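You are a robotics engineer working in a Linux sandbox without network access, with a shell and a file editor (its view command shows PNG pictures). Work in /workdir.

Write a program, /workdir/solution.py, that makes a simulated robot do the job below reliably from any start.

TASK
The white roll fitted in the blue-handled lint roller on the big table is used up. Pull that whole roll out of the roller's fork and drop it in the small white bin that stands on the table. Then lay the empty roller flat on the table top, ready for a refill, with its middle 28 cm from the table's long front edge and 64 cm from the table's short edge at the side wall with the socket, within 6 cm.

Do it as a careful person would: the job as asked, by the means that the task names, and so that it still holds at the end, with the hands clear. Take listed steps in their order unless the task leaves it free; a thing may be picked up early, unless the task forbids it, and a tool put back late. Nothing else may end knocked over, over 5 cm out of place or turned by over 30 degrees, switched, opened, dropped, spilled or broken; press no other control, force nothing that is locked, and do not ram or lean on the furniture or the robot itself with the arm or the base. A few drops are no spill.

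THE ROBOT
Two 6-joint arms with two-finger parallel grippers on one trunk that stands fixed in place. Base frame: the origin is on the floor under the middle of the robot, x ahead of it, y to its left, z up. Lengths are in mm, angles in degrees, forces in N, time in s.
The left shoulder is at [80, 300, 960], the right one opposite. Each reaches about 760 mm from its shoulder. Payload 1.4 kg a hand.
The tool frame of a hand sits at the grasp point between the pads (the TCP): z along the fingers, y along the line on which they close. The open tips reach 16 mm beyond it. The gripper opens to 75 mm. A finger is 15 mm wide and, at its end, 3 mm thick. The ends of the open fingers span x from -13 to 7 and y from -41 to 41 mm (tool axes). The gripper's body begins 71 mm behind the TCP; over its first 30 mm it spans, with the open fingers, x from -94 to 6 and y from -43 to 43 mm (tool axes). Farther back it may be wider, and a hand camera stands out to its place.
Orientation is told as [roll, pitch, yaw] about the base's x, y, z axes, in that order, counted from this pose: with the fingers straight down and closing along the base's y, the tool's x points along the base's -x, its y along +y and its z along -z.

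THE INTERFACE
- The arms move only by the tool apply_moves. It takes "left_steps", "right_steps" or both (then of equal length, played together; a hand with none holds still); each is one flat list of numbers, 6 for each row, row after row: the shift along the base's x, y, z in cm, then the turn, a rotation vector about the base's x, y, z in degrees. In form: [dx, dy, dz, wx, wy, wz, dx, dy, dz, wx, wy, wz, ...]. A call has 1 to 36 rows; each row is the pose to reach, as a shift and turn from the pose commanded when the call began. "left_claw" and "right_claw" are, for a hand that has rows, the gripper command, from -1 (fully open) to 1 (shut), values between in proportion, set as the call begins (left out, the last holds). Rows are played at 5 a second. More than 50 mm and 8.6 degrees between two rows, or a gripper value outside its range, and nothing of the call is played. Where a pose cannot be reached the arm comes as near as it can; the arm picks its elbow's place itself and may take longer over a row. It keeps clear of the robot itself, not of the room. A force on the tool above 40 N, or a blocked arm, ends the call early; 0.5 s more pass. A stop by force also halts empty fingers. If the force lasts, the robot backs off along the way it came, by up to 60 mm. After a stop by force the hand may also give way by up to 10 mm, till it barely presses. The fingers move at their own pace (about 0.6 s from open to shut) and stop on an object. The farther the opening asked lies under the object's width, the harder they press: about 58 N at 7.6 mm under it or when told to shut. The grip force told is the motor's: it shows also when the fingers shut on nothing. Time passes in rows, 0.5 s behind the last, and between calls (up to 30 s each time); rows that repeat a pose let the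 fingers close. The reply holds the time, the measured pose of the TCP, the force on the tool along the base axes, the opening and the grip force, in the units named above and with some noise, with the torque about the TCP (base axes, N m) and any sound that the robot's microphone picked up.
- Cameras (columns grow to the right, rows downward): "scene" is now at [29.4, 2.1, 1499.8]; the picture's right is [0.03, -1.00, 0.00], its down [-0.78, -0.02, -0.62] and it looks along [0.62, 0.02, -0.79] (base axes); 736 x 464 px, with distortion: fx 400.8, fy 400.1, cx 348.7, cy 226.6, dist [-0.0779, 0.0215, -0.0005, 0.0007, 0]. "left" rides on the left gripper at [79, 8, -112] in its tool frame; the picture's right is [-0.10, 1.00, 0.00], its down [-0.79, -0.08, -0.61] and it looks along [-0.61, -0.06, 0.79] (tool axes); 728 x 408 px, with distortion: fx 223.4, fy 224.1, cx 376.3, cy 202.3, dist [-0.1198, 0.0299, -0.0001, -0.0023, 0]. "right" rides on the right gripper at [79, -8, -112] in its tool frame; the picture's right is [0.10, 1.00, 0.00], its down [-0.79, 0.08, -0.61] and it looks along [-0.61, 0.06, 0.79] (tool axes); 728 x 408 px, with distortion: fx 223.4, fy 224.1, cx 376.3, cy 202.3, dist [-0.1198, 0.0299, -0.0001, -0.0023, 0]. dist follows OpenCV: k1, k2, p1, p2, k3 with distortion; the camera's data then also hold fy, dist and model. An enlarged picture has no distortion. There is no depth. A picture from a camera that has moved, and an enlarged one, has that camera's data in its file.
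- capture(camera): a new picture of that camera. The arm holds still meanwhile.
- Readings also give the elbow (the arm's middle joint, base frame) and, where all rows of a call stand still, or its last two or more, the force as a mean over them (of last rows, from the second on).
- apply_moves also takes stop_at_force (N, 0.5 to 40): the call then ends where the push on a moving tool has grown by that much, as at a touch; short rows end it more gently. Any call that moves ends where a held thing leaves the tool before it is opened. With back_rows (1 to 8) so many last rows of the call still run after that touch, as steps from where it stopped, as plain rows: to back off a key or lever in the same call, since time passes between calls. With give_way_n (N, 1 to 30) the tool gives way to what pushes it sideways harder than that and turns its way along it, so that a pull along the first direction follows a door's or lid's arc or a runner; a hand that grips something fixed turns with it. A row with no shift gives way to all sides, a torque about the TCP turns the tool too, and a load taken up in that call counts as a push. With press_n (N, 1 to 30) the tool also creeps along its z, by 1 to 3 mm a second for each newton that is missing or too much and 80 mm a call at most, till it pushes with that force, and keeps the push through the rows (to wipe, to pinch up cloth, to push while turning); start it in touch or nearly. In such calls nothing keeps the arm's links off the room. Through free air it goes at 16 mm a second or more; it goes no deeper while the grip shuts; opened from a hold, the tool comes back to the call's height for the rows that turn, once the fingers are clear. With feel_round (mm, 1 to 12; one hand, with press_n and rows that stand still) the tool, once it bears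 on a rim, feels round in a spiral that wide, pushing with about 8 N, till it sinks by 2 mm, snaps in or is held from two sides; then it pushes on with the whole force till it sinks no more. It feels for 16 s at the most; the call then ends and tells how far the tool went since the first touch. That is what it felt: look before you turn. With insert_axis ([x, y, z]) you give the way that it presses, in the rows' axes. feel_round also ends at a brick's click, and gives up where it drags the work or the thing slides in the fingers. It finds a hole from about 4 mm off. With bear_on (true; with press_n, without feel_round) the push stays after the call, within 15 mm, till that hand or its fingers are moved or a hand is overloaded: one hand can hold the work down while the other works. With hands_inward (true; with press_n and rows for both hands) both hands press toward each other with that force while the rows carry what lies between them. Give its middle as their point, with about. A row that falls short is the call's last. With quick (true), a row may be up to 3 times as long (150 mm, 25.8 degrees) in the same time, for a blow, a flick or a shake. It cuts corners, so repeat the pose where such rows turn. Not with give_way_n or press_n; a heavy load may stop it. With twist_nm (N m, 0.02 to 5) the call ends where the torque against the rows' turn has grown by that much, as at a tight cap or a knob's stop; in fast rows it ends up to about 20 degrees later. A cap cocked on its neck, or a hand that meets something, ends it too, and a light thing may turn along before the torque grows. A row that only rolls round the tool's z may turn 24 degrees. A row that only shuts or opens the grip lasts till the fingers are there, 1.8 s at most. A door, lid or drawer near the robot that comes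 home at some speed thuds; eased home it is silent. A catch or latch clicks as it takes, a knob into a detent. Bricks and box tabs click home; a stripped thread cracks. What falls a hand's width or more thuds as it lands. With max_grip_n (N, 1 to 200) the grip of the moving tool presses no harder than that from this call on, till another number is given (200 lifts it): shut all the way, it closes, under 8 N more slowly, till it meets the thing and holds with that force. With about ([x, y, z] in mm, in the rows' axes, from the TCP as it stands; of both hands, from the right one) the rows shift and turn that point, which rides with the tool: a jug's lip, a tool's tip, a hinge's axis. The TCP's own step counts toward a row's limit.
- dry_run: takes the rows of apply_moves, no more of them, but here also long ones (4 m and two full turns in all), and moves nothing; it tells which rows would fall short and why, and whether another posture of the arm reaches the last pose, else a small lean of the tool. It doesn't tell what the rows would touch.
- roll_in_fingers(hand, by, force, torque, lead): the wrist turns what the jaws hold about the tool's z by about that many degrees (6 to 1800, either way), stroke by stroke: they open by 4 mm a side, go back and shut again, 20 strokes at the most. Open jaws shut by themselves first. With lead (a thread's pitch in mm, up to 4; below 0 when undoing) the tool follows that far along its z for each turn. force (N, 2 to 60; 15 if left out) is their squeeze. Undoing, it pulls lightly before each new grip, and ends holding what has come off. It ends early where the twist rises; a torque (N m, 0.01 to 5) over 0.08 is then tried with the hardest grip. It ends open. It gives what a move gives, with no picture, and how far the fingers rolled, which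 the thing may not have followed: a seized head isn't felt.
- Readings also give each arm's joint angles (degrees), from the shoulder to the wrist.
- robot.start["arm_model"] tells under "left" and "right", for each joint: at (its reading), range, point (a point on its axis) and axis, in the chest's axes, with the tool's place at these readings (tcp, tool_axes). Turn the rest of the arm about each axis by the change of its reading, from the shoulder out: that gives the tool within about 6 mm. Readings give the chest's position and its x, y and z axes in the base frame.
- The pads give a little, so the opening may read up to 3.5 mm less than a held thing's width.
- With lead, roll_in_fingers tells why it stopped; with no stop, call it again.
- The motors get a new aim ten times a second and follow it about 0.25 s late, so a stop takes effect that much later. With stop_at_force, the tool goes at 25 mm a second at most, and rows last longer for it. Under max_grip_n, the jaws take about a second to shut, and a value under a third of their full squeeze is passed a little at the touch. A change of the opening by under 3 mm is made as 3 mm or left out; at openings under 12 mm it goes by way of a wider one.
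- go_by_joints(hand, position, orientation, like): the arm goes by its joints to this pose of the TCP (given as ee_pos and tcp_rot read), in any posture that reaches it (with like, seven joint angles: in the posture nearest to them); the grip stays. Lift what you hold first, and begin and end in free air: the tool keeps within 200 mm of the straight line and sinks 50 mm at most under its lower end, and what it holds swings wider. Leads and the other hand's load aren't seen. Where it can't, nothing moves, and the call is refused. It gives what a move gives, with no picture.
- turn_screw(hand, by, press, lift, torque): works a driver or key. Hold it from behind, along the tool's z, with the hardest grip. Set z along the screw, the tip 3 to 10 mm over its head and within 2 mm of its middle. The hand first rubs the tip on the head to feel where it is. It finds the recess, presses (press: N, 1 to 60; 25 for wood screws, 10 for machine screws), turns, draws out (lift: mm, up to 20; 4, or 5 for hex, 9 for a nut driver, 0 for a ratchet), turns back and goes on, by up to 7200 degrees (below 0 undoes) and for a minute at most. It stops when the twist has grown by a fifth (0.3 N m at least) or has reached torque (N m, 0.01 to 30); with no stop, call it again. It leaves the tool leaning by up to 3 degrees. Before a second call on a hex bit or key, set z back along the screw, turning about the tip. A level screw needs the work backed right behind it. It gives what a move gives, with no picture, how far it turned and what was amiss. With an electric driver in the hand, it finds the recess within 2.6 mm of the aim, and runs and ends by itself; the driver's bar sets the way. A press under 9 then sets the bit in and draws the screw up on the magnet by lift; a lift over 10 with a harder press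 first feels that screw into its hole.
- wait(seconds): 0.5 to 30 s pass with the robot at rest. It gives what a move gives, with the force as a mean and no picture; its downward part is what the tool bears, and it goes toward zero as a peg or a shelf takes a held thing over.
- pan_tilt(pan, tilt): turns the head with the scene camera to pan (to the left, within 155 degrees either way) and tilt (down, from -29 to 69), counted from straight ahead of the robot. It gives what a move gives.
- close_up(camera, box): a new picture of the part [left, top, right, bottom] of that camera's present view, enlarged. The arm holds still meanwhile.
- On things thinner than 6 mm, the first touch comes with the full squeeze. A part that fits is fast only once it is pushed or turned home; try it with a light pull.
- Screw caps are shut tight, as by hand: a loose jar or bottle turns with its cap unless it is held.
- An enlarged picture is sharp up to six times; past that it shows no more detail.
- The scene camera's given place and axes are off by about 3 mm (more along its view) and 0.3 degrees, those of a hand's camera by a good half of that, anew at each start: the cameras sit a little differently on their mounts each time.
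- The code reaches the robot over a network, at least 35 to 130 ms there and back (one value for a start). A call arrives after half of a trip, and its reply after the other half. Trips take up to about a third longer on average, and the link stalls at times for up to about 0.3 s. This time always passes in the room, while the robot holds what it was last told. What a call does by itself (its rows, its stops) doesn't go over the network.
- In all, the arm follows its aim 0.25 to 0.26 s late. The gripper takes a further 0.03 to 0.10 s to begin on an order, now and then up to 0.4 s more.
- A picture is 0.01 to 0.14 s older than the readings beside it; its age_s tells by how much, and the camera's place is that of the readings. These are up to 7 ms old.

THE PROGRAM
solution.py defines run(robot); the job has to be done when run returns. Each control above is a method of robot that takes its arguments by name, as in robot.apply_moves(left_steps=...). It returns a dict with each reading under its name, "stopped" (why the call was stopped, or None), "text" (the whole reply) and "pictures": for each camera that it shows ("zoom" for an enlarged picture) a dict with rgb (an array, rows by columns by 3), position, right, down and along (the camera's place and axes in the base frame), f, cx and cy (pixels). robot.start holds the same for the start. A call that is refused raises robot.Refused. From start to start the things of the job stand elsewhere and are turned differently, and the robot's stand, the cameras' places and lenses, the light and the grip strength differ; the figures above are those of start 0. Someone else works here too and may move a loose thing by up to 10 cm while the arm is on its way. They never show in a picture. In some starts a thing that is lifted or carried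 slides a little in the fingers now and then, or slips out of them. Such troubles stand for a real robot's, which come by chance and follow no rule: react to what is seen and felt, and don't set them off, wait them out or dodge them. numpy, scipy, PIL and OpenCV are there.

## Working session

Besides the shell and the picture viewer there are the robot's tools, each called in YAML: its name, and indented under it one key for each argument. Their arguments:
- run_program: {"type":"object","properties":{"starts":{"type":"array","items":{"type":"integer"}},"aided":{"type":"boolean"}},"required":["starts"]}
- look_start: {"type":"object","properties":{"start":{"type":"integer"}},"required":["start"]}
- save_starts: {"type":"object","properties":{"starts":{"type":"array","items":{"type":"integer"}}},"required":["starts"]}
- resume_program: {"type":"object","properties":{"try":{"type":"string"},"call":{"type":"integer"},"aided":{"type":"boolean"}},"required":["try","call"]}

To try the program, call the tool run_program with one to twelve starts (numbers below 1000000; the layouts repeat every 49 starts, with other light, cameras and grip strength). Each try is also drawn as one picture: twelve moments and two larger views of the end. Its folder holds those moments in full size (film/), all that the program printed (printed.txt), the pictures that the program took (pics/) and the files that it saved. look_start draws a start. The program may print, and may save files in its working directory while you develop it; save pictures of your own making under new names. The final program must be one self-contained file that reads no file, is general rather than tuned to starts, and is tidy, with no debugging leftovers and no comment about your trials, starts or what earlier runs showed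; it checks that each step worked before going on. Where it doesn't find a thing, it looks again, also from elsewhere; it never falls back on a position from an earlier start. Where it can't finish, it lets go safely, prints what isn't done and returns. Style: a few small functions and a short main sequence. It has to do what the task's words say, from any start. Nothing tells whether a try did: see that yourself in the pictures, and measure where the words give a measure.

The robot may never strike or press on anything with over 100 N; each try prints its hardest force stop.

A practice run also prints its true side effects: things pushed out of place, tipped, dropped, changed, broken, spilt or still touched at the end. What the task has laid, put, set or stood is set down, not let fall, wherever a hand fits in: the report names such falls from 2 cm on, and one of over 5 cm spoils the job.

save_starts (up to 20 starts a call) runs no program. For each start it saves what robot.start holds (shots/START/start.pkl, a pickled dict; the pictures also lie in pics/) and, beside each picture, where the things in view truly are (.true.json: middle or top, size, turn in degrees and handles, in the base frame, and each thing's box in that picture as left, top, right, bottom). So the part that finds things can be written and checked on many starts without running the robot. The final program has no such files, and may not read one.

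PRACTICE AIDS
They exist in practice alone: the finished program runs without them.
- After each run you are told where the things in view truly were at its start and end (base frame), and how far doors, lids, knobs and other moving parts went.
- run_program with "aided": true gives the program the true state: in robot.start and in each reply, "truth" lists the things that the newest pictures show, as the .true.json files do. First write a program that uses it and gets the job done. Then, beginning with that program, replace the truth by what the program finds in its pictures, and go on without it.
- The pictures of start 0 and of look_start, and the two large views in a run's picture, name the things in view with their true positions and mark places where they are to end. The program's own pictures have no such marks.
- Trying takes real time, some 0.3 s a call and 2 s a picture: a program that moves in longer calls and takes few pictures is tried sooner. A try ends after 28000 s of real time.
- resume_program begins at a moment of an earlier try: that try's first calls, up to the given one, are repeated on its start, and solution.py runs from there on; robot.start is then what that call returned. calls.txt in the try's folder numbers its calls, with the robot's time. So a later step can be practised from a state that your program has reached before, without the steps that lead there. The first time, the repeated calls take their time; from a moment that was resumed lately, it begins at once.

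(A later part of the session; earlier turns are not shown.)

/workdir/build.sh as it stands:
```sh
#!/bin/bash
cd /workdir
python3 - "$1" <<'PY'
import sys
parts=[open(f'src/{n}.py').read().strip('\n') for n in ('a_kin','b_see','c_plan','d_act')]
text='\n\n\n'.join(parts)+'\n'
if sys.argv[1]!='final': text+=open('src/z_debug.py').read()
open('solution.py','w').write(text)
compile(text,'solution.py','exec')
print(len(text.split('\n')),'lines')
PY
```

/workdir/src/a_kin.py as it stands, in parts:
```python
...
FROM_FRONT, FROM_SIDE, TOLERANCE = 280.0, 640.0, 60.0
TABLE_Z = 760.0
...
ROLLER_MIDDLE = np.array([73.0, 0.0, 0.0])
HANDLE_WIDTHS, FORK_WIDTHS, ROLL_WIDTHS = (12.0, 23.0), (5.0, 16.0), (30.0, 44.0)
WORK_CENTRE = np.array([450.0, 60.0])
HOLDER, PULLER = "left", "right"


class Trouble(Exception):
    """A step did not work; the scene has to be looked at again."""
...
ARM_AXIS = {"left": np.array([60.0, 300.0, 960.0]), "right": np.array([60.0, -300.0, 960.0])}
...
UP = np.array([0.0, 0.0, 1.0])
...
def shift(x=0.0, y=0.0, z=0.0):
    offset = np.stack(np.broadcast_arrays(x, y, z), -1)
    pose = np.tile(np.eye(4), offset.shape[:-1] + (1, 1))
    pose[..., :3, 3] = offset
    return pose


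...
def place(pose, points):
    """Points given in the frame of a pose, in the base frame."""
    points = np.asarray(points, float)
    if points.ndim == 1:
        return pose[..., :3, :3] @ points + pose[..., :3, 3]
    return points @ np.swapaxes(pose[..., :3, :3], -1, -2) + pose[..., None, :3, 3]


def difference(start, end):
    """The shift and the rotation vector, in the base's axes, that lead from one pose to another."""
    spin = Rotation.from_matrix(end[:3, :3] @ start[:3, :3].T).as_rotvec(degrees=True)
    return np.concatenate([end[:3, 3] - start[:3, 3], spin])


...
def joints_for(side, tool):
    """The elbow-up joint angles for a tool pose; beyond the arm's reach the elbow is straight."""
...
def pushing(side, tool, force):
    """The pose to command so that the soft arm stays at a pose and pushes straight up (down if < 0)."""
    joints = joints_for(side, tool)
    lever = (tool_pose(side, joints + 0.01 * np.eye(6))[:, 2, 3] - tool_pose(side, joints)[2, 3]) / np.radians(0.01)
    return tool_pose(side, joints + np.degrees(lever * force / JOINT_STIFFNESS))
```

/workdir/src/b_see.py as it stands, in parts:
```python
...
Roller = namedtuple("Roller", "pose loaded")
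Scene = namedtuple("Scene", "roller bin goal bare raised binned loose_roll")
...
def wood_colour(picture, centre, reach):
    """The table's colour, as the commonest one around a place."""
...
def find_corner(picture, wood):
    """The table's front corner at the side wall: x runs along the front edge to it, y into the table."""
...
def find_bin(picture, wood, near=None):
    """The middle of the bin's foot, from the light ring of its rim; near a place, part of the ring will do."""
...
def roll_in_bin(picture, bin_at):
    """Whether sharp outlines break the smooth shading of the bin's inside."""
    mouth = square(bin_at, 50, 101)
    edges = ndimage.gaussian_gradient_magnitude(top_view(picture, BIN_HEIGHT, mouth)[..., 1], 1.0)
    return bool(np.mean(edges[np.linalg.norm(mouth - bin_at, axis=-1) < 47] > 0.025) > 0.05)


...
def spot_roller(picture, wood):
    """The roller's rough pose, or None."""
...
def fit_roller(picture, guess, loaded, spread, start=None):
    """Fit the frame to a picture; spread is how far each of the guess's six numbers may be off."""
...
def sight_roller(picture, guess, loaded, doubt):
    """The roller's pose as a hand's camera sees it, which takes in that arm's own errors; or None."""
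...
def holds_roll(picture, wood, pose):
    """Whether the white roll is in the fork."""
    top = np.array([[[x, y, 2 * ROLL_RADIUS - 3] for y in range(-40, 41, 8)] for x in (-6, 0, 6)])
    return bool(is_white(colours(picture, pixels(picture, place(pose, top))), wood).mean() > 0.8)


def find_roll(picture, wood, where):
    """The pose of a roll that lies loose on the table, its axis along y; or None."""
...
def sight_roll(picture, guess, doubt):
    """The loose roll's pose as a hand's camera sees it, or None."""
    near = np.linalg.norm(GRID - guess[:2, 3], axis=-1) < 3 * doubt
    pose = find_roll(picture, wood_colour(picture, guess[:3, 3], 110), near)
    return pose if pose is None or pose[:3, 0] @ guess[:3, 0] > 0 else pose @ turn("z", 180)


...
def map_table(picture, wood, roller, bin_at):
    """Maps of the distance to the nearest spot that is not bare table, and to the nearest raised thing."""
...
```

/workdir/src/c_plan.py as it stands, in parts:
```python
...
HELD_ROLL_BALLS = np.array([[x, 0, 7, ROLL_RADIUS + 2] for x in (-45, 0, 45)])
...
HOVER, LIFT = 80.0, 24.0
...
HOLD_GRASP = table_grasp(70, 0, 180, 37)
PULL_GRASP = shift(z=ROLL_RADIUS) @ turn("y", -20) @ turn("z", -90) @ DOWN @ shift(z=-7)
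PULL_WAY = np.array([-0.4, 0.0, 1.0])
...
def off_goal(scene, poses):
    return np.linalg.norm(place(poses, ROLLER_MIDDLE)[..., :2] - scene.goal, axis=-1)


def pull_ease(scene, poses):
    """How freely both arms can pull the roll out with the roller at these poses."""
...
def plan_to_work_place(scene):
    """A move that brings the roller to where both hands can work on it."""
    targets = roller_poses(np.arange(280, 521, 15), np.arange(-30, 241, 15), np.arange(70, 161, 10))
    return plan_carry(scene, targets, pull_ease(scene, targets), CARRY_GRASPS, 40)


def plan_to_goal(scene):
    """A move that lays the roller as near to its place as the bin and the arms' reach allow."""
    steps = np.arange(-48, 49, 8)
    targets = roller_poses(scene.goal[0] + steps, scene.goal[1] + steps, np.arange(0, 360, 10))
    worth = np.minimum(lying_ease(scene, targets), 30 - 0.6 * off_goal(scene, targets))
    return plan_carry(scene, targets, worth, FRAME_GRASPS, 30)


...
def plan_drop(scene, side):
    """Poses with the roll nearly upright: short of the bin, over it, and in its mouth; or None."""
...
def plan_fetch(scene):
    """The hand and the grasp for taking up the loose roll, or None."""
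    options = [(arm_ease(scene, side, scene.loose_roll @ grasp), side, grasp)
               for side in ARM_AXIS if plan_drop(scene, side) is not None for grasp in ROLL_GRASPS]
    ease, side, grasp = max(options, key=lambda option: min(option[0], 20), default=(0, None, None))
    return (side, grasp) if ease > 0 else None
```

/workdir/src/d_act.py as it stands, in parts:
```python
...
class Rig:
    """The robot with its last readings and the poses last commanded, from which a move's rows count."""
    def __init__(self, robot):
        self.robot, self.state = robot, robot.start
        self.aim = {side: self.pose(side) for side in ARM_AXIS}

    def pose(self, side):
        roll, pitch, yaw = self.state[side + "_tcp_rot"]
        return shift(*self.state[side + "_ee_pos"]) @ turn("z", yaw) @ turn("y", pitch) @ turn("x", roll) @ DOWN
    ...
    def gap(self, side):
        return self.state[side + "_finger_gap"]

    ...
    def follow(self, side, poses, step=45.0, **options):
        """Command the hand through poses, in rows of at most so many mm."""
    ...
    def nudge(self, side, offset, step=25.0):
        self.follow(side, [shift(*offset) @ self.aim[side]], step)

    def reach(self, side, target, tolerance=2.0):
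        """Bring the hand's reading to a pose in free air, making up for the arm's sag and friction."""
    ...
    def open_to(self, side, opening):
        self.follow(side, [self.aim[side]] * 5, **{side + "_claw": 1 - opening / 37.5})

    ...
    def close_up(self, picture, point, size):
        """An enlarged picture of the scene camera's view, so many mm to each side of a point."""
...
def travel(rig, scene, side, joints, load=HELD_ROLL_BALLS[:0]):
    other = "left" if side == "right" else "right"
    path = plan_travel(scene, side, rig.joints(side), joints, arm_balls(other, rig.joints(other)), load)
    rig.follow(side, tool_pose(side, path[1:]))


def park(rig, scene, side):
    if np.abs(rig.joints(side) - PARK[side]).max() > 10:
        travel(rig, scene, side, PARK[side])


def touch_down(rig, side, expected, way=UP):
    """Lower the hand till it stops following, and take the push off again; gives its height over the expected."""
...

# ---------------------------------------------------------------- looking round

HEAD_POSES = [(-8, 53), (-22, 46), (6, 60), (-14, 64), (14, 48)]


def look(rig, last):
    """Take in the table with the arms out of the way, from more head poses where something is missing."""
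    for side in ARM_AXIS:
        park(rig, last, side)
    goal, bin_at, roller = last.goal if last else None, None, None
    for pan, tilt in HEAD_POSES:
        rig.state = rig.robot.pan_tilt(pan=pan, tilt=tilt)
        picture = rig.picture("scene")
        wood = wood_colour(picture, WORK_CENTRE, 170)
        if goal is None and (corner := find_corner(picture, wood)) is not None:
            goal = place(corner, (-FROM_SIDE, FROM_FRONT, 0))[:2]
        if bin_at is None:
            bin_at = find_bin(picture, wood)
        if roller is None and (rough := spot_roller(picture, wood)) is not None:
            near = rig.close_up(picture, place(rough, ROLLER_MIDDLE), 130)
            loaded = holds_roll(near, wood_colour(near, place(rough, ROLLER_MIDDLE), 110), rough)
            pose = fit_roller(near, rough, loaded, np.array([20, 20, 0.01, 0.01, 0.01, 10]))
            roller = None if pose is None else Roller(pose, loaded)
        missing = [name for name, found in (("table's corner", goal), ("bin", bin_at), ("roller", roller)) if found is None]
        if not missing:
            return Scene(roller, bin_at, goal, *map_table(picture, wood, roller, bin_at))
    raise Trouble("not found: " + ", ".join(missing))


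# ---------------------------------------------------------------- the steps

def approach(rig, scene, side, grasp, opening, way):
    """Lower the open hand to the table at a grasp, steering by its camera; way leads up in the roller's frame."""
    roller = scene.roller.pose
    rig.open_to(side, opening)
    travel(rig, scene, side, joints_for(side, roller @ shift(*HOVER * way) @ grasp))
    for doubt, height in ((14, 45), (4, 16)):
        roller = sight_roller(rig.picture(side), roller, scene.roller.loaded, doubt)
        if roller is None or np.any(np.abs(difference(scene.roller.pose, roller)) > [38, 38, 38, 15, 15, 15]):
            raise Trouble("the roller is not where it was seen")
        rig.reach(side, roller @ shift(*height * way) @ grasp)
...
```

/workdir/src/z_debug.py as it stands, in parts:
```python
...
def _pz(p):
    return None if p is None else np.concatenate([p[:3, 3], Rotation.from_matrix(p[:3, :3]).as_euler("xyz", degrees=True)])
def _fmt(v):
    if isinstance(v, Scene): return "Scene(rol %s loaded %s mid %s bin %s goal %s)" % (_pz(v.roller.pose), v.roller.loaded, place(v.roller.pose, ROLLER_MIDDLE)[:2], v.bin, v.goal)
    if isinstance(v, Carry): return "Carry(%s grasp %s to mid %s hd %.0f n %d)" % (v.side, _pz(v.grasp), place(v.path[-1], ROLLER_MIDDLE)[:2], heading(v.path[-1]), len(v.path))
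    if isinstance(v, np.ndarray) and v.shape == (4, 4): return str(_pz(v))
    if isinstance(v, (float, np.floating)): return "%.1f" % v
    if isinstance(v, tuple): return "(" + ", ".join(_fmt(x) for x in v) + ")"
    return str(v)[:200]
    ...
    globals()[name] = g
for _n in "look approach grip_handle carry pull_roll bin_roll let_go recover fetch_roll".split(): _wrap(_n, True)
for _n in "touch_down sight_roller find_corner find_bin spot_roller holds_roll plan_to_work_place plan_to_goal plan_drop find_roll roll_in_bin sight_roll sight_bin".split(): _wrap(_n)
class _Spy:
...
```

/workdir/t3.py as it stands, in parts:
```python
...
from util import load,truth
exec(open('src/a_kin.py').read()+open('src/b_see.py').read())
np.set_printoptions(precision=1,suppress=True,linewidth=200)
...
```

```bash
cd /workdir && sed -i 's/< 47\] > 0.025) > 0.05)/< 47] > 0.025) > 0.08)/' src/b_see.py && python3 - <<'EOF'
s=open('src/d_act.py').read()
head=s[:s.index('# ---------------------------------------------------------------- looking round')]
head=head.replace('''        self.aim = {side: self.pose(side) for side in ARM_AXIS}
''','''        self.aim = {side: self.pose(side) for side in ARM_AXIS}
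        self.way_out = {}  # for a hand that is down among the things
        self.taken_at = {}  # for a hand that has shut on something
''')
tail='''# ---------------------------------------------------------------- looking round

HEAD_POSES = [(-8, 53), (-22, 46), (6, 60), (-14, 64), (14, 48)]


def find_roller(rig, picture, wood):
    rough = spot_roller(picture, wood)
    if rough is None:
        return None
    near = rig.close_up(picture, place(rough, ROLLER_MIDDLE), 130)
    loaded = holds_roll(near, wood_colour(near, place(rough, ROLLER_MIDDLE), 110), rough)
    pose = fit_roller(near, rough, loaded, np.array([20, 20, 0.01, 0.01, 0.01, 10]))
    return None if pose is None else Roller(pose, loaded)


def look(rig, last):
    """Take in the table with the arms out of the way, from more head poses where something is missing."""
    for side in ARM_AXIS:
        park(rig, last, side)
    goal, bin_at, roller, scene = last.goal if last else None, None, None, None
    for pan, tilt in HEAD_POSES:
        rig.state = rig.robot.pan_tilt(pan=pan, tilt=tilt)
        picture = rig.picture("scene")
        wood = wood_colour(picture, WORK_CENTRE, 170)
        if goal is None and (corner := find_corner(picture, wood)) is not None:
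            goal = place(corner, (-FROM_SIDE, FROM_FRONT, 0))[:2]
        bin_at = find_bin(picture, wood) if bin_at is None else bin_at
        roller = roller or find_roller(rig, picture, wood)
        if goal is None or bin_at is None or roller is None:
            continue
        binned = not roller.loaded and roll_in_bin(rig.close_up(picture, np.append(bin_at, TABLE_Z + 100), 80), bin_at)
        scene = Scene(roller, bin_at, goal, *map_table(picture, wood, roller, bin_at), binned, None)
        if roller.loaded or binned or not last:
            break
        # The roll has gone astray: it is a white thing that was not on the table before.
        scene = scene._replace(raised=last.raised, loose_roll=find_roll(picture, wood, last.raised > 15))
        if scene.loose_roll is not None:
            break
    if scene is None:
        raise Trouble("the table's corner, the bin or the roller is not to be seen")
    return scene


def bin_now(rig, scene):
    """Where the bin stands by now, or None while an arm hides it."""
    picture = rig.picture("scene")
    return find_bin(picture, wood_colour(picture, WORK_CENTRE, 170), scene.bin)


# ---------------------------------------------------------------- taking and leaving

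def approach(rig, scene, side, grasp, opening, way=UP, loose_roll=False):
    """Lower the open hand to the table at a grasp, steering by its camera; way leads up in the thing's frame."""
    seen = pose = scene.loose_roll if loose_roll else scene.roller.pose
    rig.open_to(side, opening)
    travel(rig, scene, side, joints_for(side, pose @ shift(*HOVER * way) @ grasp))
    for doubt, height in ((14, 45), (4, 16)):
        picture = rig.picture(side)
        pose = sight_roll(picture, pose, doubt) if loose_roll else sight_roller(picture, pose, scene.roller.loaded, doubt)
        if pose is None or np.any(np.abs(difference(seen, pose)) > [38, 38, 38, 15, 15, 20]):
            raise Trouble("the hand's camera does not find it where it was seen")
        rig.way_out[side] = pose[:3, :3] @ way
        rig.reach(side, pose @ shift(*height * way) @ grasp)
    if touch_down(rig, side, (pose @ grasp)[2, 3], rig.way_out[side]) > 15:
        raise Trouble("the fingers do not get down to the table")


def check_hold(rig, side, widths):
    if not widths[0] < rig.gap(side) < widths[1]:
        raise Trouble(f"the {side} hand does not hold its thing")


def grip(rig, side, widths):
    rig.taken_at[side] = rig.pose(side)
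    rig.open_to(side, 0)
    check_hold(rig, side, widths)


def let_go(rig, side):
    """Open the fingers a little, and leave the way the hand came."""
    if rig.taken_at.pop(side, None) is not None:
        rig.open_to(side, np.clip(rig.gap(side) + 15, 36, 75))
    rig.nudge(side, HOVER * rig.way_out.pop(side, UP))


def withdraw(rig, scene):
    """Free the hands after a step was broken off, setting down what they still hold."""
    for side in (PULLER, HOLDER):
        if side in rig.way_out:
            rig.follow(side, [rig.pose(side)], 10)
        taken_at = rig.taken_at.get(side)
        if taken_at is not None and rig.gap(side) > 4 and rig.height(side) > taken_at[2, 3] + 10:
            if rig.height(side) > taken_at[2, 3] + 50:
                rig.nudge(side, 50 * UP)
                travel(rig, scene, side, joints_for(side, shift(z=HOVER) @ taken_at), HELD_ROLL_BALLS)
                rig.reach(side, shift(z=25) @ taken_at, 5)
            touch_down(rig, side, taken_at[2, 3])
        if side in rig.way_out or taken_at is not None:
            let_go(rig, side)


# ---------------------------------------------------------------- the steps

def carry(rig, scene, plan):
    """Lift the roller by a finger's width, move it along the planned path and set it down."""
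    side, widths = plan.side, FORK_WIDTHS if abs(plan.grasp[1, 3]) > 30 else HANDLE_WIDTHS
    approach(rig, scene, side, plan.grasp, 40)
    grip(rig, side, widths)
    if (bin_at := bin_now(rig, scene)) is not None and np.linalg.norm(bin_at - scene.bin) > 15:
        raise Trouble("the bin has been moved")
    start = rig.pose(side)
    path = shift(*(start - plan.path[0] @ plan.grasp)[:3, 3]) @ plan.path
    poses = path @ np.linalg.inv(path[0]) @ start
    rig.follow(side, shift(z=LIFT + 6) @ poses, 20)
    rig.reach(side, shift(z=18) @ poses[-1], 4)
    check_hold(rig, side, widths)
    touch_down(rig, side, start[2, 3])
    let_go(rig, side)


def pull_roll(rig, scene):
    """Hold the handle down with one hand and pull the roll straight up out of its clips with the other."""
    approach(rig, scene, HOLDER, HOLD_GRASP, 40)
    grip(rig, HOLDER, HANDLE_WIDTHS)
    rig.follow(HOLDER, [pushing(HOLDER, rig.pose(HOLDER), -10)], 8)
    approach(rig, scene, PULLER, PULL_GRASP, 53, PULL_WAY)
    grip(rig, PULLER, ROLL_WIDTHS)
    held, gripped = rig.pose(HOLDER), rig.pose(PULLER)
    for force in range(4, 27, 2):
        rig.follow(HOLDER, [pushing(HOLDER, held, -min(12 + 1.4 * force, 30))], 8)
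        rig.follow(PULLER, [pushing(PULLER, gripped, force)], 8)
        if rig.height(PULLER) > gripped[2, 3] + 25:
            break
    else:
        raise Trouble("the roll does not come out")
    rig.follow(PULLER, [shift(*scene.roller.pose[:3, :3] @ [-55, 0, 70]) @ gripped], 20)
    rig.follow(HOLDER, [rig.pose(HOLDER)], 10)
    let_go(rig, HOLDER)
    park(rig, scene, HOLDER)
    check_hold(rig, PULLER, ROLL_WIDTHS)


def fetch_roll(rig, scene, side, grasp):
    """Take up the roll from the table."""
    approach(rig, scene, side, grasp, 70, loose_roll=True)
    grip(rig, side, ROLL_WIDTHS)
    rig.nudge(side, HOVER * UP)
    check_hold(rig, side, ROLL_WIDTHS)


def bin_roll(rig, scene, side):
    """Make sure of the bin's place, hold the roll end first into its mouth and let it drop."""
    rig.way_out[side] = UP
    for aside in ((0, 0, 0), (0, 0, 0), (0, -70, 30), (0, 0, 0), (-70, 0, 30), (0, 0, 0)):
        poses = plan_drop(scene, side)
        if poses is None:
            raise Trouble("the bin is out of reach")
        travel(rig, scene, side, joints_for(side, shift(*aside) @ poses[0]), HELD_ROLL_BALLS)
        check_hold(rig, side, ROLL_WIDTHS)
        bin_at = bin_now(rig, scene)
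        if bin_at is not None and np.linalg.norm(bin_at - scene.bin) < 8:
            break
        scene = scene if bin_at is None else scene._replace(bin=bin_at)
    else:
        raise Trouble("the bin is not where it was seen")
    for pose in poses[1:]:
        rig.reach(side, pose, 4)
    let_go(rig, side)


def take_next_step(rig, scene):
    """Do what the scene calls for next; False when there is nothing more that can be done."""
    off = off_goal(scene, scene.roller.pose)
    if scene.roller.loaded and pull_ease(scene, scene.roller.pose) < 20 and (plan := plan_to_work_place(scene)):
        carry(rig, scene, plan)
    elif scene.roller.loaded:
        if pull_ease(scene, scene.roller.pose) < 0:
            return False
        pull_roll(rig, scene)
        bin_roll(rig, scene, PULLER)
    elif scene.loose_roll is not None and (plan := plan_fetch(scene)):
        fetch_roll(rig, scene, *plan)
        bin_roll(rig, scene, plan[0])
    elif off > 20 and (plan := plan_to_goal(scene)) and off > off_goal(scene, plan.path[-1]) + 10:
        carry(rig, scene, plan)
    else:
        return False
    return True


def report(scene):
    if scene is None:
        print("Not done: the things of the job were not found.")
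        return
    if not scene.binned:
        print("Not done: the roll is " + ("still in the fork." if scene.roller.loaded else "not seen in the bin."))
    if scene.roller.loaded or off_goal(scene, scene.roller.pose) > TOLERANCE:
        print("Not done: the empty roller does not lie at its place.")


def run(robot):
    rig, scene = Rig(robot), None
    for steps_left in range(MOST_STEPS, -1, -1):
        try:
            withdraw(rig, scene)
            scene = look(rig, scene)
            if not (steps_left and take_next_step(rig, scene)):
                break
        except (Trouble, robot.Refused) as trouble:
            print("Step broken off:", trouble)
    report(scene)
'''
open('src/d_act.py','w').write(head+tail)
a=open('src/a_kin.py').read()
a=a.replace('HOLDER, PULLER = "left", "right"\n','HOLDER, PULLER = "left", "right"\nMOST_STEPS = 12\n')
open('src/a_kin.py','w').write(a)
z=open('src/z_debug.py').read()
z=z.replace('"look approach grip_handle carry pull_roll bin_roll let_go recover fetch_roll"','"look approach carry pull_roll bin_roll let_go fetch_roll"').replace('sight_roll sight_bin"','sight_roll plan_fetch"')
z=z.replace('''loaded %s mid %s bin %s goal %s)" % (_pz(v.roller.pose), v.roller.loaded, place(v.roller.pose, ROLLER_MIDDLE)[:2], v.bin, v.goal)''','''loaded %s mid %s bin %s goal %s binned %s loose %s)" % (_pz(v.roller.pose)[[0, 1, 5]], v.roller.loaded, place(v.roller.pose, ROLLER_MIDDLE)[:2], v.bin, v.goal, v.binned, _pz(v.loose_roll))''')
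open('src/z_debug.py','w').write(z)
EOF
cat > lg.sh <<'EOF'
#!/bin/bash
# brief log of a run: lg.sh NNN START [width]
f=/workdir/runs/$1_start$2/log.txt
grep -E "^(<<|!!|>> (carry|pull|bin|fetch|withdraw))|heard|stopped|short|Trace|Error" $f | grep -vE "let_go|spot_roller|holds_roll|find_corner|<< (approach|carry|pull_roll|bin_roll)|plan_drop" | sed 's/ [0-9.]*s$//' | cut -c1-${3:-170}
EOF
./build.sh dev
```

```text
964 lines
```

run_program:
  starts: [21,43,37,4,10,29]
  aided: true

```text
start 21: the program ran to its end; ended at 175 s after 139 calls; force stops 0; side effects: none; picture: runs/018_start21/film.png
truly, at the start (base frame, mm): blue lint roller middle [340.0, 75.0, 774.0], turned -121.0 degrees; table bin middle [539.0, -3.0, 820.0], turned -156.0 degrees; clothes care table top [547.0, 300.0, 760.0], turned -45.0 degrees; blue roller drum middle [403.0, 37.0, 779.0], turned to 0.0 degrees (shut 0.0, open 360.0); blue roller's outer sheet middle [679.0, 170.0, 780.0], its own corners [[664.0, 218.0, 807.0], [717.0, 136.0, 807.0], [687.0, 116.0, 802.0], [634.0, 199.0, 802.0]], 48% lying open; polo shirt middle [394.0, 649.0, 762.0], its own corners (two of the hem, then the upper outer ends) [[6.0, 613.0, 762.0], [358.0, 260.0, 762.0], [774.0, 487.0, 761.0], [233.0, 1029.0, 761.0]], the middle of its top edge [615.0, 870.0, 762.0], 100% lying open; wrapped refill drum middle [788.0, 258.0, 779.0], turned to 0.0 degrees (shut 0.0, open 360.0); refill wrapper middle [788.0, 258.0, 780.0], its own corners [[745.0, 281.0, 799.0], [830.0, 232.0, 799.0], [829.0, 230.0, 799.0], [744.0, 279.0, 799.0]], 37% lying open; top care table drawer middle [750.0, -278.0, 618.0], slid to 0.0 (shut 0.0, open 359.0)
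truly, at the end (base frame, mm): blue lint roller middle [498.0, 44.0, 768.0], turned -45.0 degrees; blue roller's fitted roll middle [564.0, -6.0, 820.0], turned -153.0 degrees; table bin middle [546.0, -13.0, 820.0], turned -161.0 degrees; clothes care table top [547.0, 300.0, 760.0], turned -45.0 degrees; polo shirt middle [394.0, 649.0, 762.0], its own corners (two of the hem, then the upper outer ends) [[6.0, 613.0, 762.0], [358.0, 260.0, 762.0], [774.0, 487.0, 761.0], [233.0, 1029.0, 761.0]], the middle of its top edge [615.0, 870.0, 762.0], 100% lying open
truly, parts that move: blue roller drum turns from 0 (shut) to 360 (open) degrees: 0 at the start, -80.5 to 0 on the way, -79.8 at the end; wrapped refill drum turns from 0 (shut) to 360 (open) degrees: 0 at the start, 0 to 0 on the way, 0 at the end; top care table drawer slides from 0 (shut) to 359 (open) mm: 0 at the start, 0 to 0 on the way, 0 at the end; fabric spray pump slides from 0 (shut) to 5 (open) mm: -0 at the start, -0 to -0 on the way, -0 at the end

start 43: the program ran to its end; ended at 177 s after 141 calls; force stops 0; side effects: none; picture: runs/018_start43/film.png
truly, at the start (base frame, mm): blue lint roller middle [359.0, 80.0, 774.0], turned -136.0 degrees; table bin middle [542.0, -47.0, 820.0], turned -67.0 degrees; clothes care table top [583.0, 264.0, 760.0], turned -45.0 degrees; blue roller drum middle [410.0, 27.0, 779.0], turned to 0.0 degrees (shut 0.0, open 360.0); polo shirt middle [429.0, 613.0, 762.0], its own corners (two of the hem, then the upper outer ends) [[42.0, 578.0, 762.0], [393.0, 225.0, 762.0], [809.0, 452.0, 761.0], [268.0, 993.0, 761.0]], the middle of its top edge [650.0, 834.0, 762.0], 100% lying open; blue roller's outer sheet middle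 [714.0, 134.0, 780.0], its own corners [[699.0, 183.0, 807.0], [752.0, 101.0, 807.0], [722.0, 81.0, 802.0], [669.0, 163.0, 802.0]], 48% lying open; wrapped refill drum middle [824.0, 223.0, 779.0], turned to 0.0 degrees (shut 0.0, open 360.0); refill wrapper middle [824.0, 223.0, 780.0], its own corners [[780.0, 245.0, 799.0], [865.0, 196.0, 799.0], [864.0, 195.0, 799.0], [779.0, 244.0, 799.0]], 37% lying open
truly, at the end (base frame, mm): blue lint roller middle [544.0, 38.0, 768.0], turned -104.0 degrees; blue roller's fitted roll middle [547.0, -56.0, 817.0], turned -177.0 degrees; table bin middle [536.0, -59.0, 820.0], turned -70.0 degrees; clothes care table top [583.0, 264.0, 760.0], turned -45.0 degrees; polo shirt middle [429.0, 613.0, 762.0], its own corners (two of the hem, then the upper outer ends) [[42.0, 578.0, 762.0], [393.0, 225.0, 762.0], [809.0, 452.0, 761.0], [268.0, 993.0, 761.0]], the middle of its top edge [650.0, 834.0, 762.0], 100% lying open
truly, parts that move: blue roller drum turns from 0 (shut) to 360 (open) degrees: 0 at the start, -49.4 to 1.4 on the way, -49.3 at the end; wrapped refill drum turns from 0 (shut) to 360 (open) degrees: 0 at the start, 0 to 0 on the way, 0 at the end; fabric spray pump slides from 0 (shut) to 5 (open) mm: -0 at the start, -0 to -0 on the way, -0 at the end

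start 37: the program ran to its end; ended at 245 s after 194 calls; force stops 1, the hardest at 40 N; side effects: none; picture: runs/018_start37/film.png
truly, at the start (base frame, mm): blue lint roller middle [611.0, 50.0, 774.0], turned 81.0 degrees; table bin middle [542.0, -250.0, 820.0], turned -71.0 degrees; clothes care table top [583.0, 264.0, 760.0], turned -45.0 degrees; blue roller drum middle [539.0, 61.0, 779.0], turned to 0.0 degrees (shut 0.0, open 360.0); polo shirt middle [429.0, 613.0, 762.0], its own corners (two of the hem, then the upper outer ends) [[42.0, 578.0, 762.0], [393.0, 225.0, 762.0], [809.0, 452.0, 761.0], [268.0, 993.0, 761.0]], the middle of its top edge [650.0, 834.0, 762.0], 100% lying open; blue roller's outer sheet middle [714.0, 134.0, 780.0], its own corners [[699.0, 183.0, 807.0], [752.0, 101.0, 807.0], [722.0, 81.0, 802.0], [669.0, 163.0, 802.0]], 48% lying open; wrapped refill drum middle [824.0, 223.0, 779.0], turned to 0.0 degrees (shut 0.0, open 360.0); refill wrapper middle [824.0, 223.0, 780.0], its own corners [[780.0, 245.0, 799.0], [865.0, 196.0, 799.0], [864.0, 195.0, 799.0], [779.0, 244.0, 799.0]], 37% lying open
truly, at the end (base frame, mm): blue lint roller middle [549.0, 15.0, 768.0], turned 110.0 degrees; blue roller's fitted roll middle [572.0, -43.0, 779.0], turned -139.0 degrees; table bin middle [542.0, -250.0, 820.0], turned -71.0 degrees; clothes care table top [583.0, 264.0, 760.0], turned -45.0 degrees; polo shirt middle [429.0, 613.0, 762.0], its own corners (two of the hem, then the upper outer ends) [[42.0, 578.0, 762.0], [393.0, 225.0, 762.0], [809.0, 452.0, 761.0], [268.0, 993.0, 761.0]], the middle of its top edge [650.0, 834.0, 762.0], 100% lying open
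truly, parts that move: blue roller drum turns from 0 (shut) to 360 (open) degrees: 0 at the start, -1.1 to 76.1 on the way, 70.2 at the end; wrapped refill drum turns from 0 (shut) to 360 (open) degrees: 0 at the start, 0 to 0 on the way, 0 at the end; fabric spray pump slides from 0 (shut) to 5 (open) mm: -0 at the start, -0 to -0 on the way, -0 at the end; top care table drawer slides from 0 (shut) to 359 (open) mm: 0 at the start, 0 to 0 on the way, 0 at the end
Step broken off: the left hand does not get to its pose
Step broken off: the right arm was stopped: stopped in row 2 (left hand): the force on the tool passed its limit at 40 N (the readings are from after the stop); the commanded pose is now the measured one
Step broken off: the left arm was stopped: stopped in row 2 (left hand): the held thing left the tool; the commanded pose is now the measured one
Not done: the roll is not seen in the bin.

start 4: the program ran to its end; ended at 97 s after 78 calls; force stops 0; side effects: none; picture: runs/018_start4/film.png
truly, at the start (base frame, mm): blue lint roller middle [551.0, 70.0, 774.0], turned -76.0 degrees; table bin middle [543.0, -219.0, 820.0], turned 60.0 degrees; clothes care table top [689.0, 229.0, 760.0], turned -45.0 degrees; blue roller drum middle [623.0, 87.0, 779.0], turned to 0.0 degrees (shut 0.0, open 360.0); polo shirt middle [535.0, 578.0, 762.0], its own corners (two of the hem, then the upper outer ends) [[148.0, 543.0, 762.0], [499.0, 189.0, 762.0], [915.0, 416.0, 761.0], [374.0, 958.0, 761.0]], the middle of its top edge [757.0, 799.0, 762.0], 100% lying open
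truly, at the end (base frame, mm): blue lint roller middle [643.0, -43.0, 774.0], turned -130.0 degrees; table bin middle [541.0, -142.0, 820.0], turned 61.0 degrees; clothes care table top [689.0, 229.0, 760.0], turned -45.0 degrees; polo shirt middle [535.0, 578.0, 762.0], its own corners (two of the hem, then the upper outer ends) [[148.0, 543.0, 762.0], [499.0, 189.0, 762.0], [915.0, 416.0, 761.0], [374.0, 958.0, 761.0]], the middle of its top edge [757.0, 799.0, 762.0], 100% lying open
truly, parts that move: blue roller drum turns from 0 (shut) to 360 (open) degrees: 0 at the start, -20 to 6.7 on the way, -19.3 at the end; wrapped refill drum turns from 0 (shut) to 360 (open) degrees: 0 at the start, 0 to 0 on the way, 0 at the end
Step broken off: the bin has been moved
Not done: the roll is still in the fork.
Not done: the empty roller does not lie at its place.

start 10: the program ran to its end; ended at 272 s after 219 calls; force stops 0; side effects: none; picture: runs/018_start10/film.png
truly, at the start (base frame, mm): blue lint roller middle [322.0, -69.0, 773.0], turned -46.0 degrees; table bin middle [516.0, -228.0, 820.0], turned -24.0 degrees; clothes care table top [512.0, 335.0, 760.0], turned -45.0 degrees; blue roller's outer sheet middle [643.0, 205.0, 780.0], its own corners [[628.0, 254.0, 807.0], [682.0, 171.0, 807.0], [652.0, 152.0, 802.0], [598.0, 234.0, 802.0]], 48% lying open; blue roller drum middle [375.0, -18.0, 779.0], turned to -0.7 degrees (shut 0.0, open 360.0); wrapped refill drum middle [753.0, 293.0, 779.0], turned to 0.0 degrees (shut 0.0, open 360.0); wrapped refill roll middle [753.0, 293.0, 779.0], turned -30.0 degrees; refill wrapper middle [753.0, 293.0, 780.0], its own corners [[710.0, 316.0, 799.0], [794.0, 267.0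, 799.0], [793.0, 265.0, 799.0], [709.0, 314.0, 799.0]], 37% lying open; polo shirt middle [358.0, 684.0, 762.0], its own corners (two of the hem, then the upper outer ends) [[-29.0, 649.0, 762.0], [322.0, 295.0, 762.0], [738.0, 522.0, 761.0], [197.0, 1064.0, 761.0]], the middle of its top edge [580.0, 905.0, 762.0], 100% lying open; top care table drawer middle [715.0, -243.0, 618.0], slid to 0.0 (shut 0.0, open 359.0); fabric spray pump middle [813.0, 389.0, 912.0], slid to -0.0 (shut 0.0, open 5.0); fabric spray bottle middle [813.0, 389.0, 830.0], turned -45.0 degrees
truly, at the end (base frame, mm): blue lint roller middle [485.0, 71.0, 768.0], turned -130.0 degrees; blue roller's fitted roll middle [534.0, -223.0, 820.0], turned -169.0 degrees; table bin middle [517.0, -228.0, 820.0], turned -24.0 degrees; clothes care table top [512.0, 335.0, 760.0], turned -45.0 degrees; polo shirt middle [358.0, 684.0, 762.0], its own corners (two of the hem, then the upper outer ends) [[-29.0, 649.0, 762.0], [322.0, 295.0, 762.0], [738.0, 522.0, 761.0], [197.0, 1064.0, 761.0]], the middle of its top edge [580.0, 905.0, 762.0], 100% lying open; blue roller drum middle [534.0, -223.0, 820.0], turned to -15.2 degrees (shut 0.0, open 360.0)
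truly, parts that move: blue roller drum turns from 0 (shut) to 360 (open) degrees: -0.7 at the start, -15.2 to 0.6 on the way, -15.2 at the end; wrapped refill drum turns from 0 (shut) to 360 (open) degrees: 0 at the start, 0 to 0 on the way, 0 at the end; top care table drawer slides from 0 (shut) to 359 (open) mm: 0 at the start, 0 to 0 on the way, 0 at the end; fabric spray pump slides from 0 (shut) to 5 (open) mm: -0 at the start, -0 to -0 on the way, -0 at the end
Step broken off: the hand's camera does not find it where it was seen
Step broken off: the hand's camera does not find it where it was seen
Step broken off: the hand's camera does not find it where it was seen
Step broken off: the table is out of view
Step broken off: the table is out of view

start 29: the program ran to its end; ended at 375 s after 231 calls; force stops 0; side effects: none; picture: runs/018_start29/film.png
truly, at the start (base frame, mm): blue lint roller middle [412.0, 273.0, 774.0], turned -129.0 degrees; table bin middle [442.0, 36.0, 820.0], turned 67.0 degrees; clothes care table top [547.0, 371.0, 760.0], turned -45.0 degrees; blue roller drum middle [468.0, 226.0, 779.0], turned to 0.0 degrees (shut 0.0, open 360.0); blue roller's outer sheet middle [679.0, 240.0, 780.0], its own corners [[664.0, 289.0, 807.0], [717.0, 207.0, 807.0], [687.0, 187.0, 802.0], [634.0, 269.0, 802.0]], 48% lying open; wrapped refill drum middle [788.0, 329.0, 779.0], turned to 0.0 degrees (shut 0.0, open 360.0); refill wrapper middle [788.0, 329.0, 780.0], its own corners [[745.0, 351.0, 799.0], [830.0, 302.0, 799.0], [829.0, 301.0, 799.0], [744.0, 350.0, 799.0]], 37% lying open; polo shirt middle [394.0, 719.0, 762.0], its own corners (two of the hem, then the upper outer ends) [[6.0, 684.0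, 762.0], [358.0, 331.0, 762.0], [774.0, 558.0, 761.0], [233.0, 1100.0, 761.0]], the middle of its top edge [615.0, 940.0, 762.0], 100% lying open; top care table drawer middle [750.0, -207.0, 618.0], slid to 0.0 (shut 0.0, open 359.0)
truly, at the end (base frame, mm): blue lint roller middle [360.0, 17.0, 768.0], turned 159.0 degrees; blue roller's fitted roll middle [328.0, -76.0, 779.0], turned 162.0 degrees; table bin middle [459.0, 32.0, 820.0], turned 65.0 degrees; clothes care table top [547.0, 371.0, 760.0], turned -45.0 degrees; polo shirt middle [394.0, 719.0, 762.0], its own corners (two of the hem, then the upper outer ends) [[6.0, 684.0, 762.0], [358.0, 331.0, 762.0], [774.0, 558.0, 761.0], [233.0, 1100.0, 761.0]], the middle of its top edge [615.0, 940.0, 762.0], 100% lying open
truly, parts that move: blue roller drum turns from 0 (shut) to 360 (open) degrees: 0 at the start, -177.6 to 5.8 on the way, -177.6 at the end; wrapped refill drum turns from 0 (shut) to 360 (open) degrees: 0 at the start, 0 to 0 on the way, 0 at the end; top care table drawer slides from 0 (shut) to 359 (open) mm: 0 at the start, 0 to 0 on the way, 0 at the end; fabric spray pump slides from 0 (shut) to 5 (open) mm: -0 at the start, -0 to -0 on the way, -0 at the end
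Step broken off: the right arm was stopped: stopped in row 2 (right hand): the arm was blocked (hand on the other arm); the commanded pose is now the measured one
Step broken off: the hand's camera does not find it where it was seen
Step broken off: the hand's camera does not find it where it was seen
Step broken off: the hand's camera does not find it where it was seen
Step broken off: the hand's camera does not find it where it was seen
Step broken off: the hand's camera does not find it where it was seen
Step broken off: the hand's camera does not find it where it was seen
Step broken off: the hand's camera does not find it where it was seen
Step broken off: the hand's camera does not find it where it was seen
Step broken off: the hand's camera does not find it where it was seen
Step broken off: the hand's camera does not find it where it was seen
Not done: the roll is not seen in the bin.
Not done: the empty roller does not lie at its place.
```

```bash
cd /workdir && for s in 37 29; do echo "=== $s"; ./lg.sh 018 $s 190 | grep -v find_bin; done
```

```text
=== 37
<< look Scene(rol [546.   63.9  -9.1] loaded True mid [618.1  52.4] bin [ 548. -246.] goal [559.2  -0.3] binned False loose None)
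<< plan_to_work_place Carry(left grasp [ 68.1   0.   16.9 180.   38.  180. ] to mid [490. 150.] hd 70 n 14)
>> carry []
<< sight_roller [539.4  58.7 766.7  -0.5  -0.7 -11. ]
<< sight_roller [539.1  57.3 767.4  -0.3  -0.6 -10.8]
!! approach Trouble('the left hand does not get to its pose')
!! carry Trouble('the left hand does not get to its pose')
<< look Scene(rol [545.9  64.   -9.1] loaded True mid [618.   52.4] bin [ 548. -246.] goal [559.2  -0.3] binned False loose None)
<< plan_to_work_place Carry(left grasp [ 68.1   0.   16.9 180.   38.  180. ] to mid [490. 150.] hd 70 n 14)
>> carry []
<< sight_roller [543.3  57.8 763.4   0.2  -0.  -10.7]
<< sight_roller [542.4  56.4 763.3  -0.2  -0.  -11. ]
<< touch_down 2.9
<< touch_down -1.8
<< look Scene(rol [472.2  73.9  69. ] loaded True mid [498.4 142.1] bin [ 548. -246.] goal [559.2  -0.3] binned False loose None)
>> pull_roll []
<< sight_roller [468.3  61.7 764.7  -3.3   0.7  67.4]
<< sight_roller [467.8  62.4 765.5  -3.4   0.3  67.3]
<< touch_down 10.1
<< sight_roller [464.9  80.2 760.7   0.3  -0.8  68.4]
<< sight_roller [465.5  78.6 760.7   0.4  -0.8  68.4]
<< touch_down 2.4
  #106 130.7 r 2 [ 2.6  4.4 11.3  1.6 -0.9  0.2] -> [464.7  75.7 798.7] [ 21.4   0.9 -21.5] F [-3.2 -2.1  1.1] gap 38.5 stopped in row 2 (left hand): the force on the tool passed its limit a
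!! pull_roll Trouble('the right arm was stopped: stopped in row 2 (left hand): the force on the tool passed its limit at 40 N (the readings are from after the stop); the commanded pose is no
  #112 139.5 l 3 [ 2.2 -0.2 36.7  0.3 -0.6  0.1] -> [553.8  97.8 932. ] [  23.6  -43.1 -124.6] F [-3.9  0.6 -1.1] gap 0.0 stopped in row 2 (left hand): the held thing left the tool; the comm
  #115 143.4 l 4 [-4.2  2.2 79.9  0.   0.   0. ] -> [ 568.9   94.5 1005.2] [  31.9  -40.2 -130.4] F [-11.7   0.1  -5.6] gap 35.9  ['left hand out of reach, approached as far as the arm can: 
<< roll_in_bin False
<< find_roll [578. -26. 760.   0.   0. 130.]
<< look Scene(rol [555.9  32.   71.3] loaded False mid [579.2 101.1] bin [ 548. -246.] goal [559.2  -0.3] binned False loose [578. -26. 760.   0.   0. 130.])
<< plan_fetch None
<< plan_to_goal Carry(right grasp [  7.   56.   17.4 180.   30.  180. ] to mid [543.2  15.7] hd 10 n 11)
>> carry []
<< sight_roller [554.4  41.  756.9  -0.3  -1.2  73.6]
<< sight_roller [555.8  38.4 757.1  -0.3  -1.3  73.2]
<< touch_down 6.6
<< touch_down 12.3
<< roll_in_bin False
<< find_roll [580. -26. 760.   0.   0. 130.]
<< look Scene(rol [482.9   9.4  22.9] loaded False mid [550.2  37.8] bin [ 548. -246.] goal [559.2  -0.3] binned False loose [580. -26. 760.   0.   0. 130.])
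<< plan_fetch None
<< plan_to_goal Carry(left grasp [ 70.    0.   17.4 180.   30.  180. ] to mid [551.2  23.7] hd 20 n 9)
>> carry []
<< sight_roller [472.4  -0.3 766.6  -0.4  -0.3  21.2]
<< sight_roller [471.6  -2.2 766.9  -0.9  -0.3  21.3]
<< touch_down -3.8
<< touch_down 0.4
<< roll_in_bin False
<< find_roll [590. -38. 760.   0.   0. 130.]
<< look Scene(rol [485.9  -7.6  19.9] loaded False mid [554.6  17.3] bin [ 548. -246.] goal [559.2  -0.3] binned False loose [590. -38. 760.   0.   0. 130.])
<< plan_fetch None
=== 29
<< look Scene(rol [468.5 227.  140.8] loaded True mid [411.9 273.1] bin [442.  38.] goal [516.2 106.8] binned False loose None)
<< plan_to_work_place Carry(left grasp [ 70.   0.  16. 180.   0.  -0.] to mid [310.  75.] hd 70 n 15)
>> carry []
<< sight_roller [466.9 220.6 760.6   1.9   3.1 136.6]
<< sight_roller [468.1 221.8 760.5   1.6   3.2 137.3]
<< touch_down 2.9
<< touch_down 1.6
<< look Scene(rol [285.6  10.2  71. ] loaded True mid [309.4  79.2] bin [442.  38.] goal [516.2 106.8] binned False loose None)
>> pull_roll []
<< sight_roller [283.1  -2.3 762.8  -2.1   1.7  68.2]
<< sight_roller [282.3  -2.7 762.9  -2.2   2.3  68.3]
<< touch_down 0.5
<< sight_roller [288.1  30.4 770.1  -1.   -3.   66.5]
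<< sight_roller [285.2  31.5 769.8  -0.8  -2.5  66.7]
<< touch_down -2.5
  #85 111.4 r 2 [ 2.7  5.5  7.9  1.6 -0.6  0.2] -> [291.9  39.2 815.2] [ 25.9  -0.7 -23.1] F [-4.2 -5.8 -6.1] gap 38.2  ['heard: pop']
  #93 119.7 r 2 [ 2.1  4.8  8.6  1.6 -0.7  0.2] -> [287.7  32.2 811.8] [ 23.7  -0.4 -22.9] F [-0.5 -0.4 -0.9] gap 38.2 stopped in row 2 (right hand): the arm was blocked (hand on the other a
!! pull_roll Trouble('the right arm was stopped: stopped in row 2 (right hand): the arm was blocked (hand on the other arm); the commanded pose is now the measured one')
<< touch_down 15.7
<< touch_down 18.0
  #116 145.1 l 18 [105.2 105.7  76.2   0.1   4.5  43.4] -> [385.1 -22.5 904.1] [  36.2  -57.5 -135.3] F [-0.3  5.8 -3.7] gap 35.9  ['left hand out of reach, approached as far as the arm can:
<< roll_in_bin False
<< find_roll [336. -76. 760.   0.   0.  75.]
<< look Scene(rol [333.6 -50.1  69.2] loaded False mid [359.6  18.1] bin [458.  34.] goal [516.2 106.8] binned False loose [336. -76. 760.   0.   0.  75.])
<< plan_fetch (left, [  0.   0.  16. 180.   0.  90.])
>> fetch_roll ['left']
  #126 165.9 l 18 [  37.4 -329.7   81.1    4.6  -19.2  -52.1] -> [270.3 302.5 978. ] [  9.2 -43.9  -8.3] F [1.9 2.1 0.6] gap 69.8  ["left hand out of reach, approached as far as the arm can:
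<< find_roll None
<< sight_roll None
!! approach Trouble("the hand's camera does not find it where it was seen")
!! fetch_roll Trouble("the hand's camera does not find it where it was seen")
  #130 173.8 l 18 [ 70.3 369.2  24.1   5.7  -9.5  32.2] -> [251.3  52.7 791.7] [ 14.  -18.5 -16.6] F [0.9 1.5 0.6] gap 69.8  ["left hand out of reach, approached as far as the arm can: row 2
  #131 176.8 l 14 [-107.7  245.4   63.1   -4.4   -3.3   27.2] -> [182.8 256.  845. ] [ 10.3 -22.    6.6] F [ 0.4 -4.8  1.4] gap 69.8  ["left hand out of reach, approached as far as the arm c
<< roll_in_bin False
<< find_roll [336. -76. 760.   0.   0.  75.]
<< look Scene(rol [333.6 -50.1  69.2] loaded False mid [359.6  18.1] bin [458.  34.] goal [516.2 106.8] binned False loose [336. -76. 760.   0.   0.  75.])
<< plan_fetch (left, [  0.   0.  16. 180.   0.  90.])
>> fetch_roll ['left']
  #137 183.1 l 18 [ -23.7 -409.4  -27.1    7.8   -0.5  -45.1] -> [182.1 257.3 844.5] [ 10.5 -21.8   6.6] F [ 0.7 -3.1  0.6] gap 69.8  ["left hand out of reach, approached as far as the arm c
<< find_roll None
<< sight_roll None
!! approach Trouble("the hand's camera does not find it where it was seen")
!! fetch_roll Trouble("the hand's camera does not find it where it was seen")
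  #140 189.2 l 18 [ 54.1 370.8  10.6   2.2  -7.   36.5] -> [238.5  59.3 779.4] [  2.  -11.   -3.5] F [ 2.4 -4.4  3.8] gap 69.8  ["left hand out of reach, approached as far as the arm can: ro
  #141 191.7 l 13 [-91.5 243.8  76.6   0.1  -3.5  23.3] -> [190.  252.2 819.2] [  5.7 -11.4  11.2] F [ 3.8 -3.2 -0.9] gap 69.8  ["left hand out of reach, approached as far as the arm can: ro
<< roll_in_bin False
<< find_roll [336. -76. 760.   0.   0.  75.]
<< look Scene(rol [333.7 -50.1  69.2] loaded False mid [359.6  18.1] bin [458.  34.] goal [516.2 106.8] binned False loose [336. -76. 760.   0.   0.  75.])
<< plan_fetch (left, [  0.   0.  16. 180.   0.  90.])
>> fetch_roll ['left']
  #147 197.9 l 18 [   1.3 -404.4  -64.3    2.1    4.1  -43.2] -> [189.1 251.5 819. ] [  5.7 -11.4  11. ] F [1.3 0.2 0.2] gap 69.8  ["left hand out of reach, approached as far as the arm can:
<< find_roll None
<< sight_roll None
!! approach Trouble("the hand's camera does not find it where it was seen")
!! fetch_roll Trouble("the hand's camera does not find it where it was seen")
  #150 204.2 l 18 [ 49.6 349.6  15.9   0.6  -5.6  35.9] -> [186.6  86.5 779.9] [ 2.  -6.8  0.7] F [ 3.2 -3.3  2.2] gap 69.8  ["left hand out of reach, approached as far as the arm can: row 2
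  #151 205.5 l 14 [-87.  265.   71.3   2.2  -4.   24. ] -> [182.5 140.7 786.2] [ 4.5 -6.1  3.7] F [ 2.7 -4.2 -2.1] gap 69.8  ["left hand out of reach, approached as far as the arm can: row 3
<< roll_in_bin False
<< find_roll [336. -76. 760.   0.   0.  75.]
<< look Scene(rol [333.6 -50.1  69.2] loaded False mid [359.6  18.1] bin [458.  34.] goal [516.2 106.8] binned False loose [336. -76. 760.   0.   0.  75.])
<< plan_fetch (left, [  0.   0.  16. 180.   0.  90.])
>> fetch_roll ['left']
  #157 211.8 l 18 [ -41.4 -495.5 -123.     0.9    7.4  -47.3] -> [181.9 141.6 786. ] [ 4.6 -6.   3.7] F [ 0.1 -2.3 -1.5] gap 69.8  ["left hand out of reach, approached as far as the arm can:
<< find_roll None
<< sight_roll None
!! approach Trouble("the hand's camera does not find it where it was seen")
!! fetch_roll Trouble("the hand's camera does not find it where it was seen")
<< roll_in_bin False
<< find_roll [336. -76. 760.   0.   0.  75.]
<< look Scene(rol [333.6 -50.   69.2] loaded False mid [359.6  18.2] bin [458.  34.] goal [516.2 106.8] binned False loose [336. -76. 760.   0.   0.  75.])
<< plan_fetch (left, [  0.   0.  16. 180.   0.  90.])
>> fetch_roll ['left']
<< find_roll None
<< sight_roll None
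!! approach Trouble("the hand's camera does not find it where it was seen")
!! fetch_roll Trouble("the hand's camera does not find it where it was seen")
<< roll_in_bin False
<< find_roll [336. -76. 760.   0.   0.  75.]
<< look Scene(rol [333.6 -50.1  69.2] loaded False mid [359.6  18.2] bin [458.  34.] goal [516.2 106.8] binned False loose [336. -76. 760.   0.   0.  75.])
<< plan_fetch (left, [  0.   0.  16. 180.   0.  90.])
>> fetch_roll ['left']
<< find_roll None
<< sight_roll None
!! approach Trouble("the hand's camera does not find it where it was seen")
!! fetch_roll Trouble("the hand's camera does not find it where it was seen")
<< roll_in_bin False
<< find_roll [336. -76. 760.   0.   0.  75.]
<< look Scene(rol [333.6 -50.1  69.2] loaded False mid [359.6  18.1] bin [458.  34.] goal [516.2 106.8] binned False loose [336. -76. 760.   0.   0.  75.])
<< plan_fetch (left, [  0.   0.  16. 180.   0.  90.])
>> fetch_roll ['left']
<< find_roll None
<< sight_roll None
!! approach Trouble("the hand's camera does not find it where it was seen")
!! fetch_roll Trouble("the hand's camera does not find it where it was seen")
<< roll_in_bin False
<< find_roll [336. -76. 760.   0.   0.  75.]
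<< look Scene(rol [333.6 -50.1  69.2] loaded False mid [359.6  18.1] bin [458.  34.] goal [516.2 106.8] binned False loose [336. -76. 760.   0.   0.  75.])
<< plan_fetch (left, [  0.   0.  16. 180.   0.  90.])
>> fetch_roll ['left']
<< find_roll None
<< sight_roll None
!! approach Trouble("the hand's camera does not find it where it was seen")
!! fetch_roll Trouble("the hand's camera does not find it where it was seen")
<< roll_in_bin False
<< find_roll [336. -76. 760.   0.   0.  75.]
<< look Scene(rol [333.7 -50.1  69.2] loaded False mid [359.6  18.2] bin [458.  34.] goal [516.2 106.8] binned False loose [336. -76. 760.   0.   0.  75.])
<< plan_fetch (left, [  0.   0.  16. 180.   0.  90.])
>> fetch_roll ['left']
<< find_roll None
<< sight_roll None
!! approach Trouble("the hand's camera does not find it where it was seen")
!! fetch_roll Trouble("the hand's camera does not find it where it was seen")
<< roll_in_bin False
<< find_roll [336. -76. 760.   0.   0.  75.]
<< look Scene(rol [333.6 -50.1  69.2] loaded False mid [359.5  18.1] bin [458.  34.] goal [516.2 106.8] binned False loose [336. -76. 760.   0.   0.  75.])
<< plan_fetch (left, [  0.   0.  16. 180.   0.  90.])
>> fetch_roll ['left']
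<< find_roll None
<< sight_roll None
!! approach Trouble("the hand's camera does not find it where it was seen")
!! fetch_roll Trouble("the hand's camera does not find it where it was seen")
<< roll_in_bin False
<< find_roll [336. -76. 760.   0.   0.  75.]
<< look Scene(rol [333.6 -50.1  69.2] loaded False mid [359.6  18.1] bin [458.  34.] goal [516.2 106.8] binned False loose [336. -76. 760.   0.   0.  75.])
```

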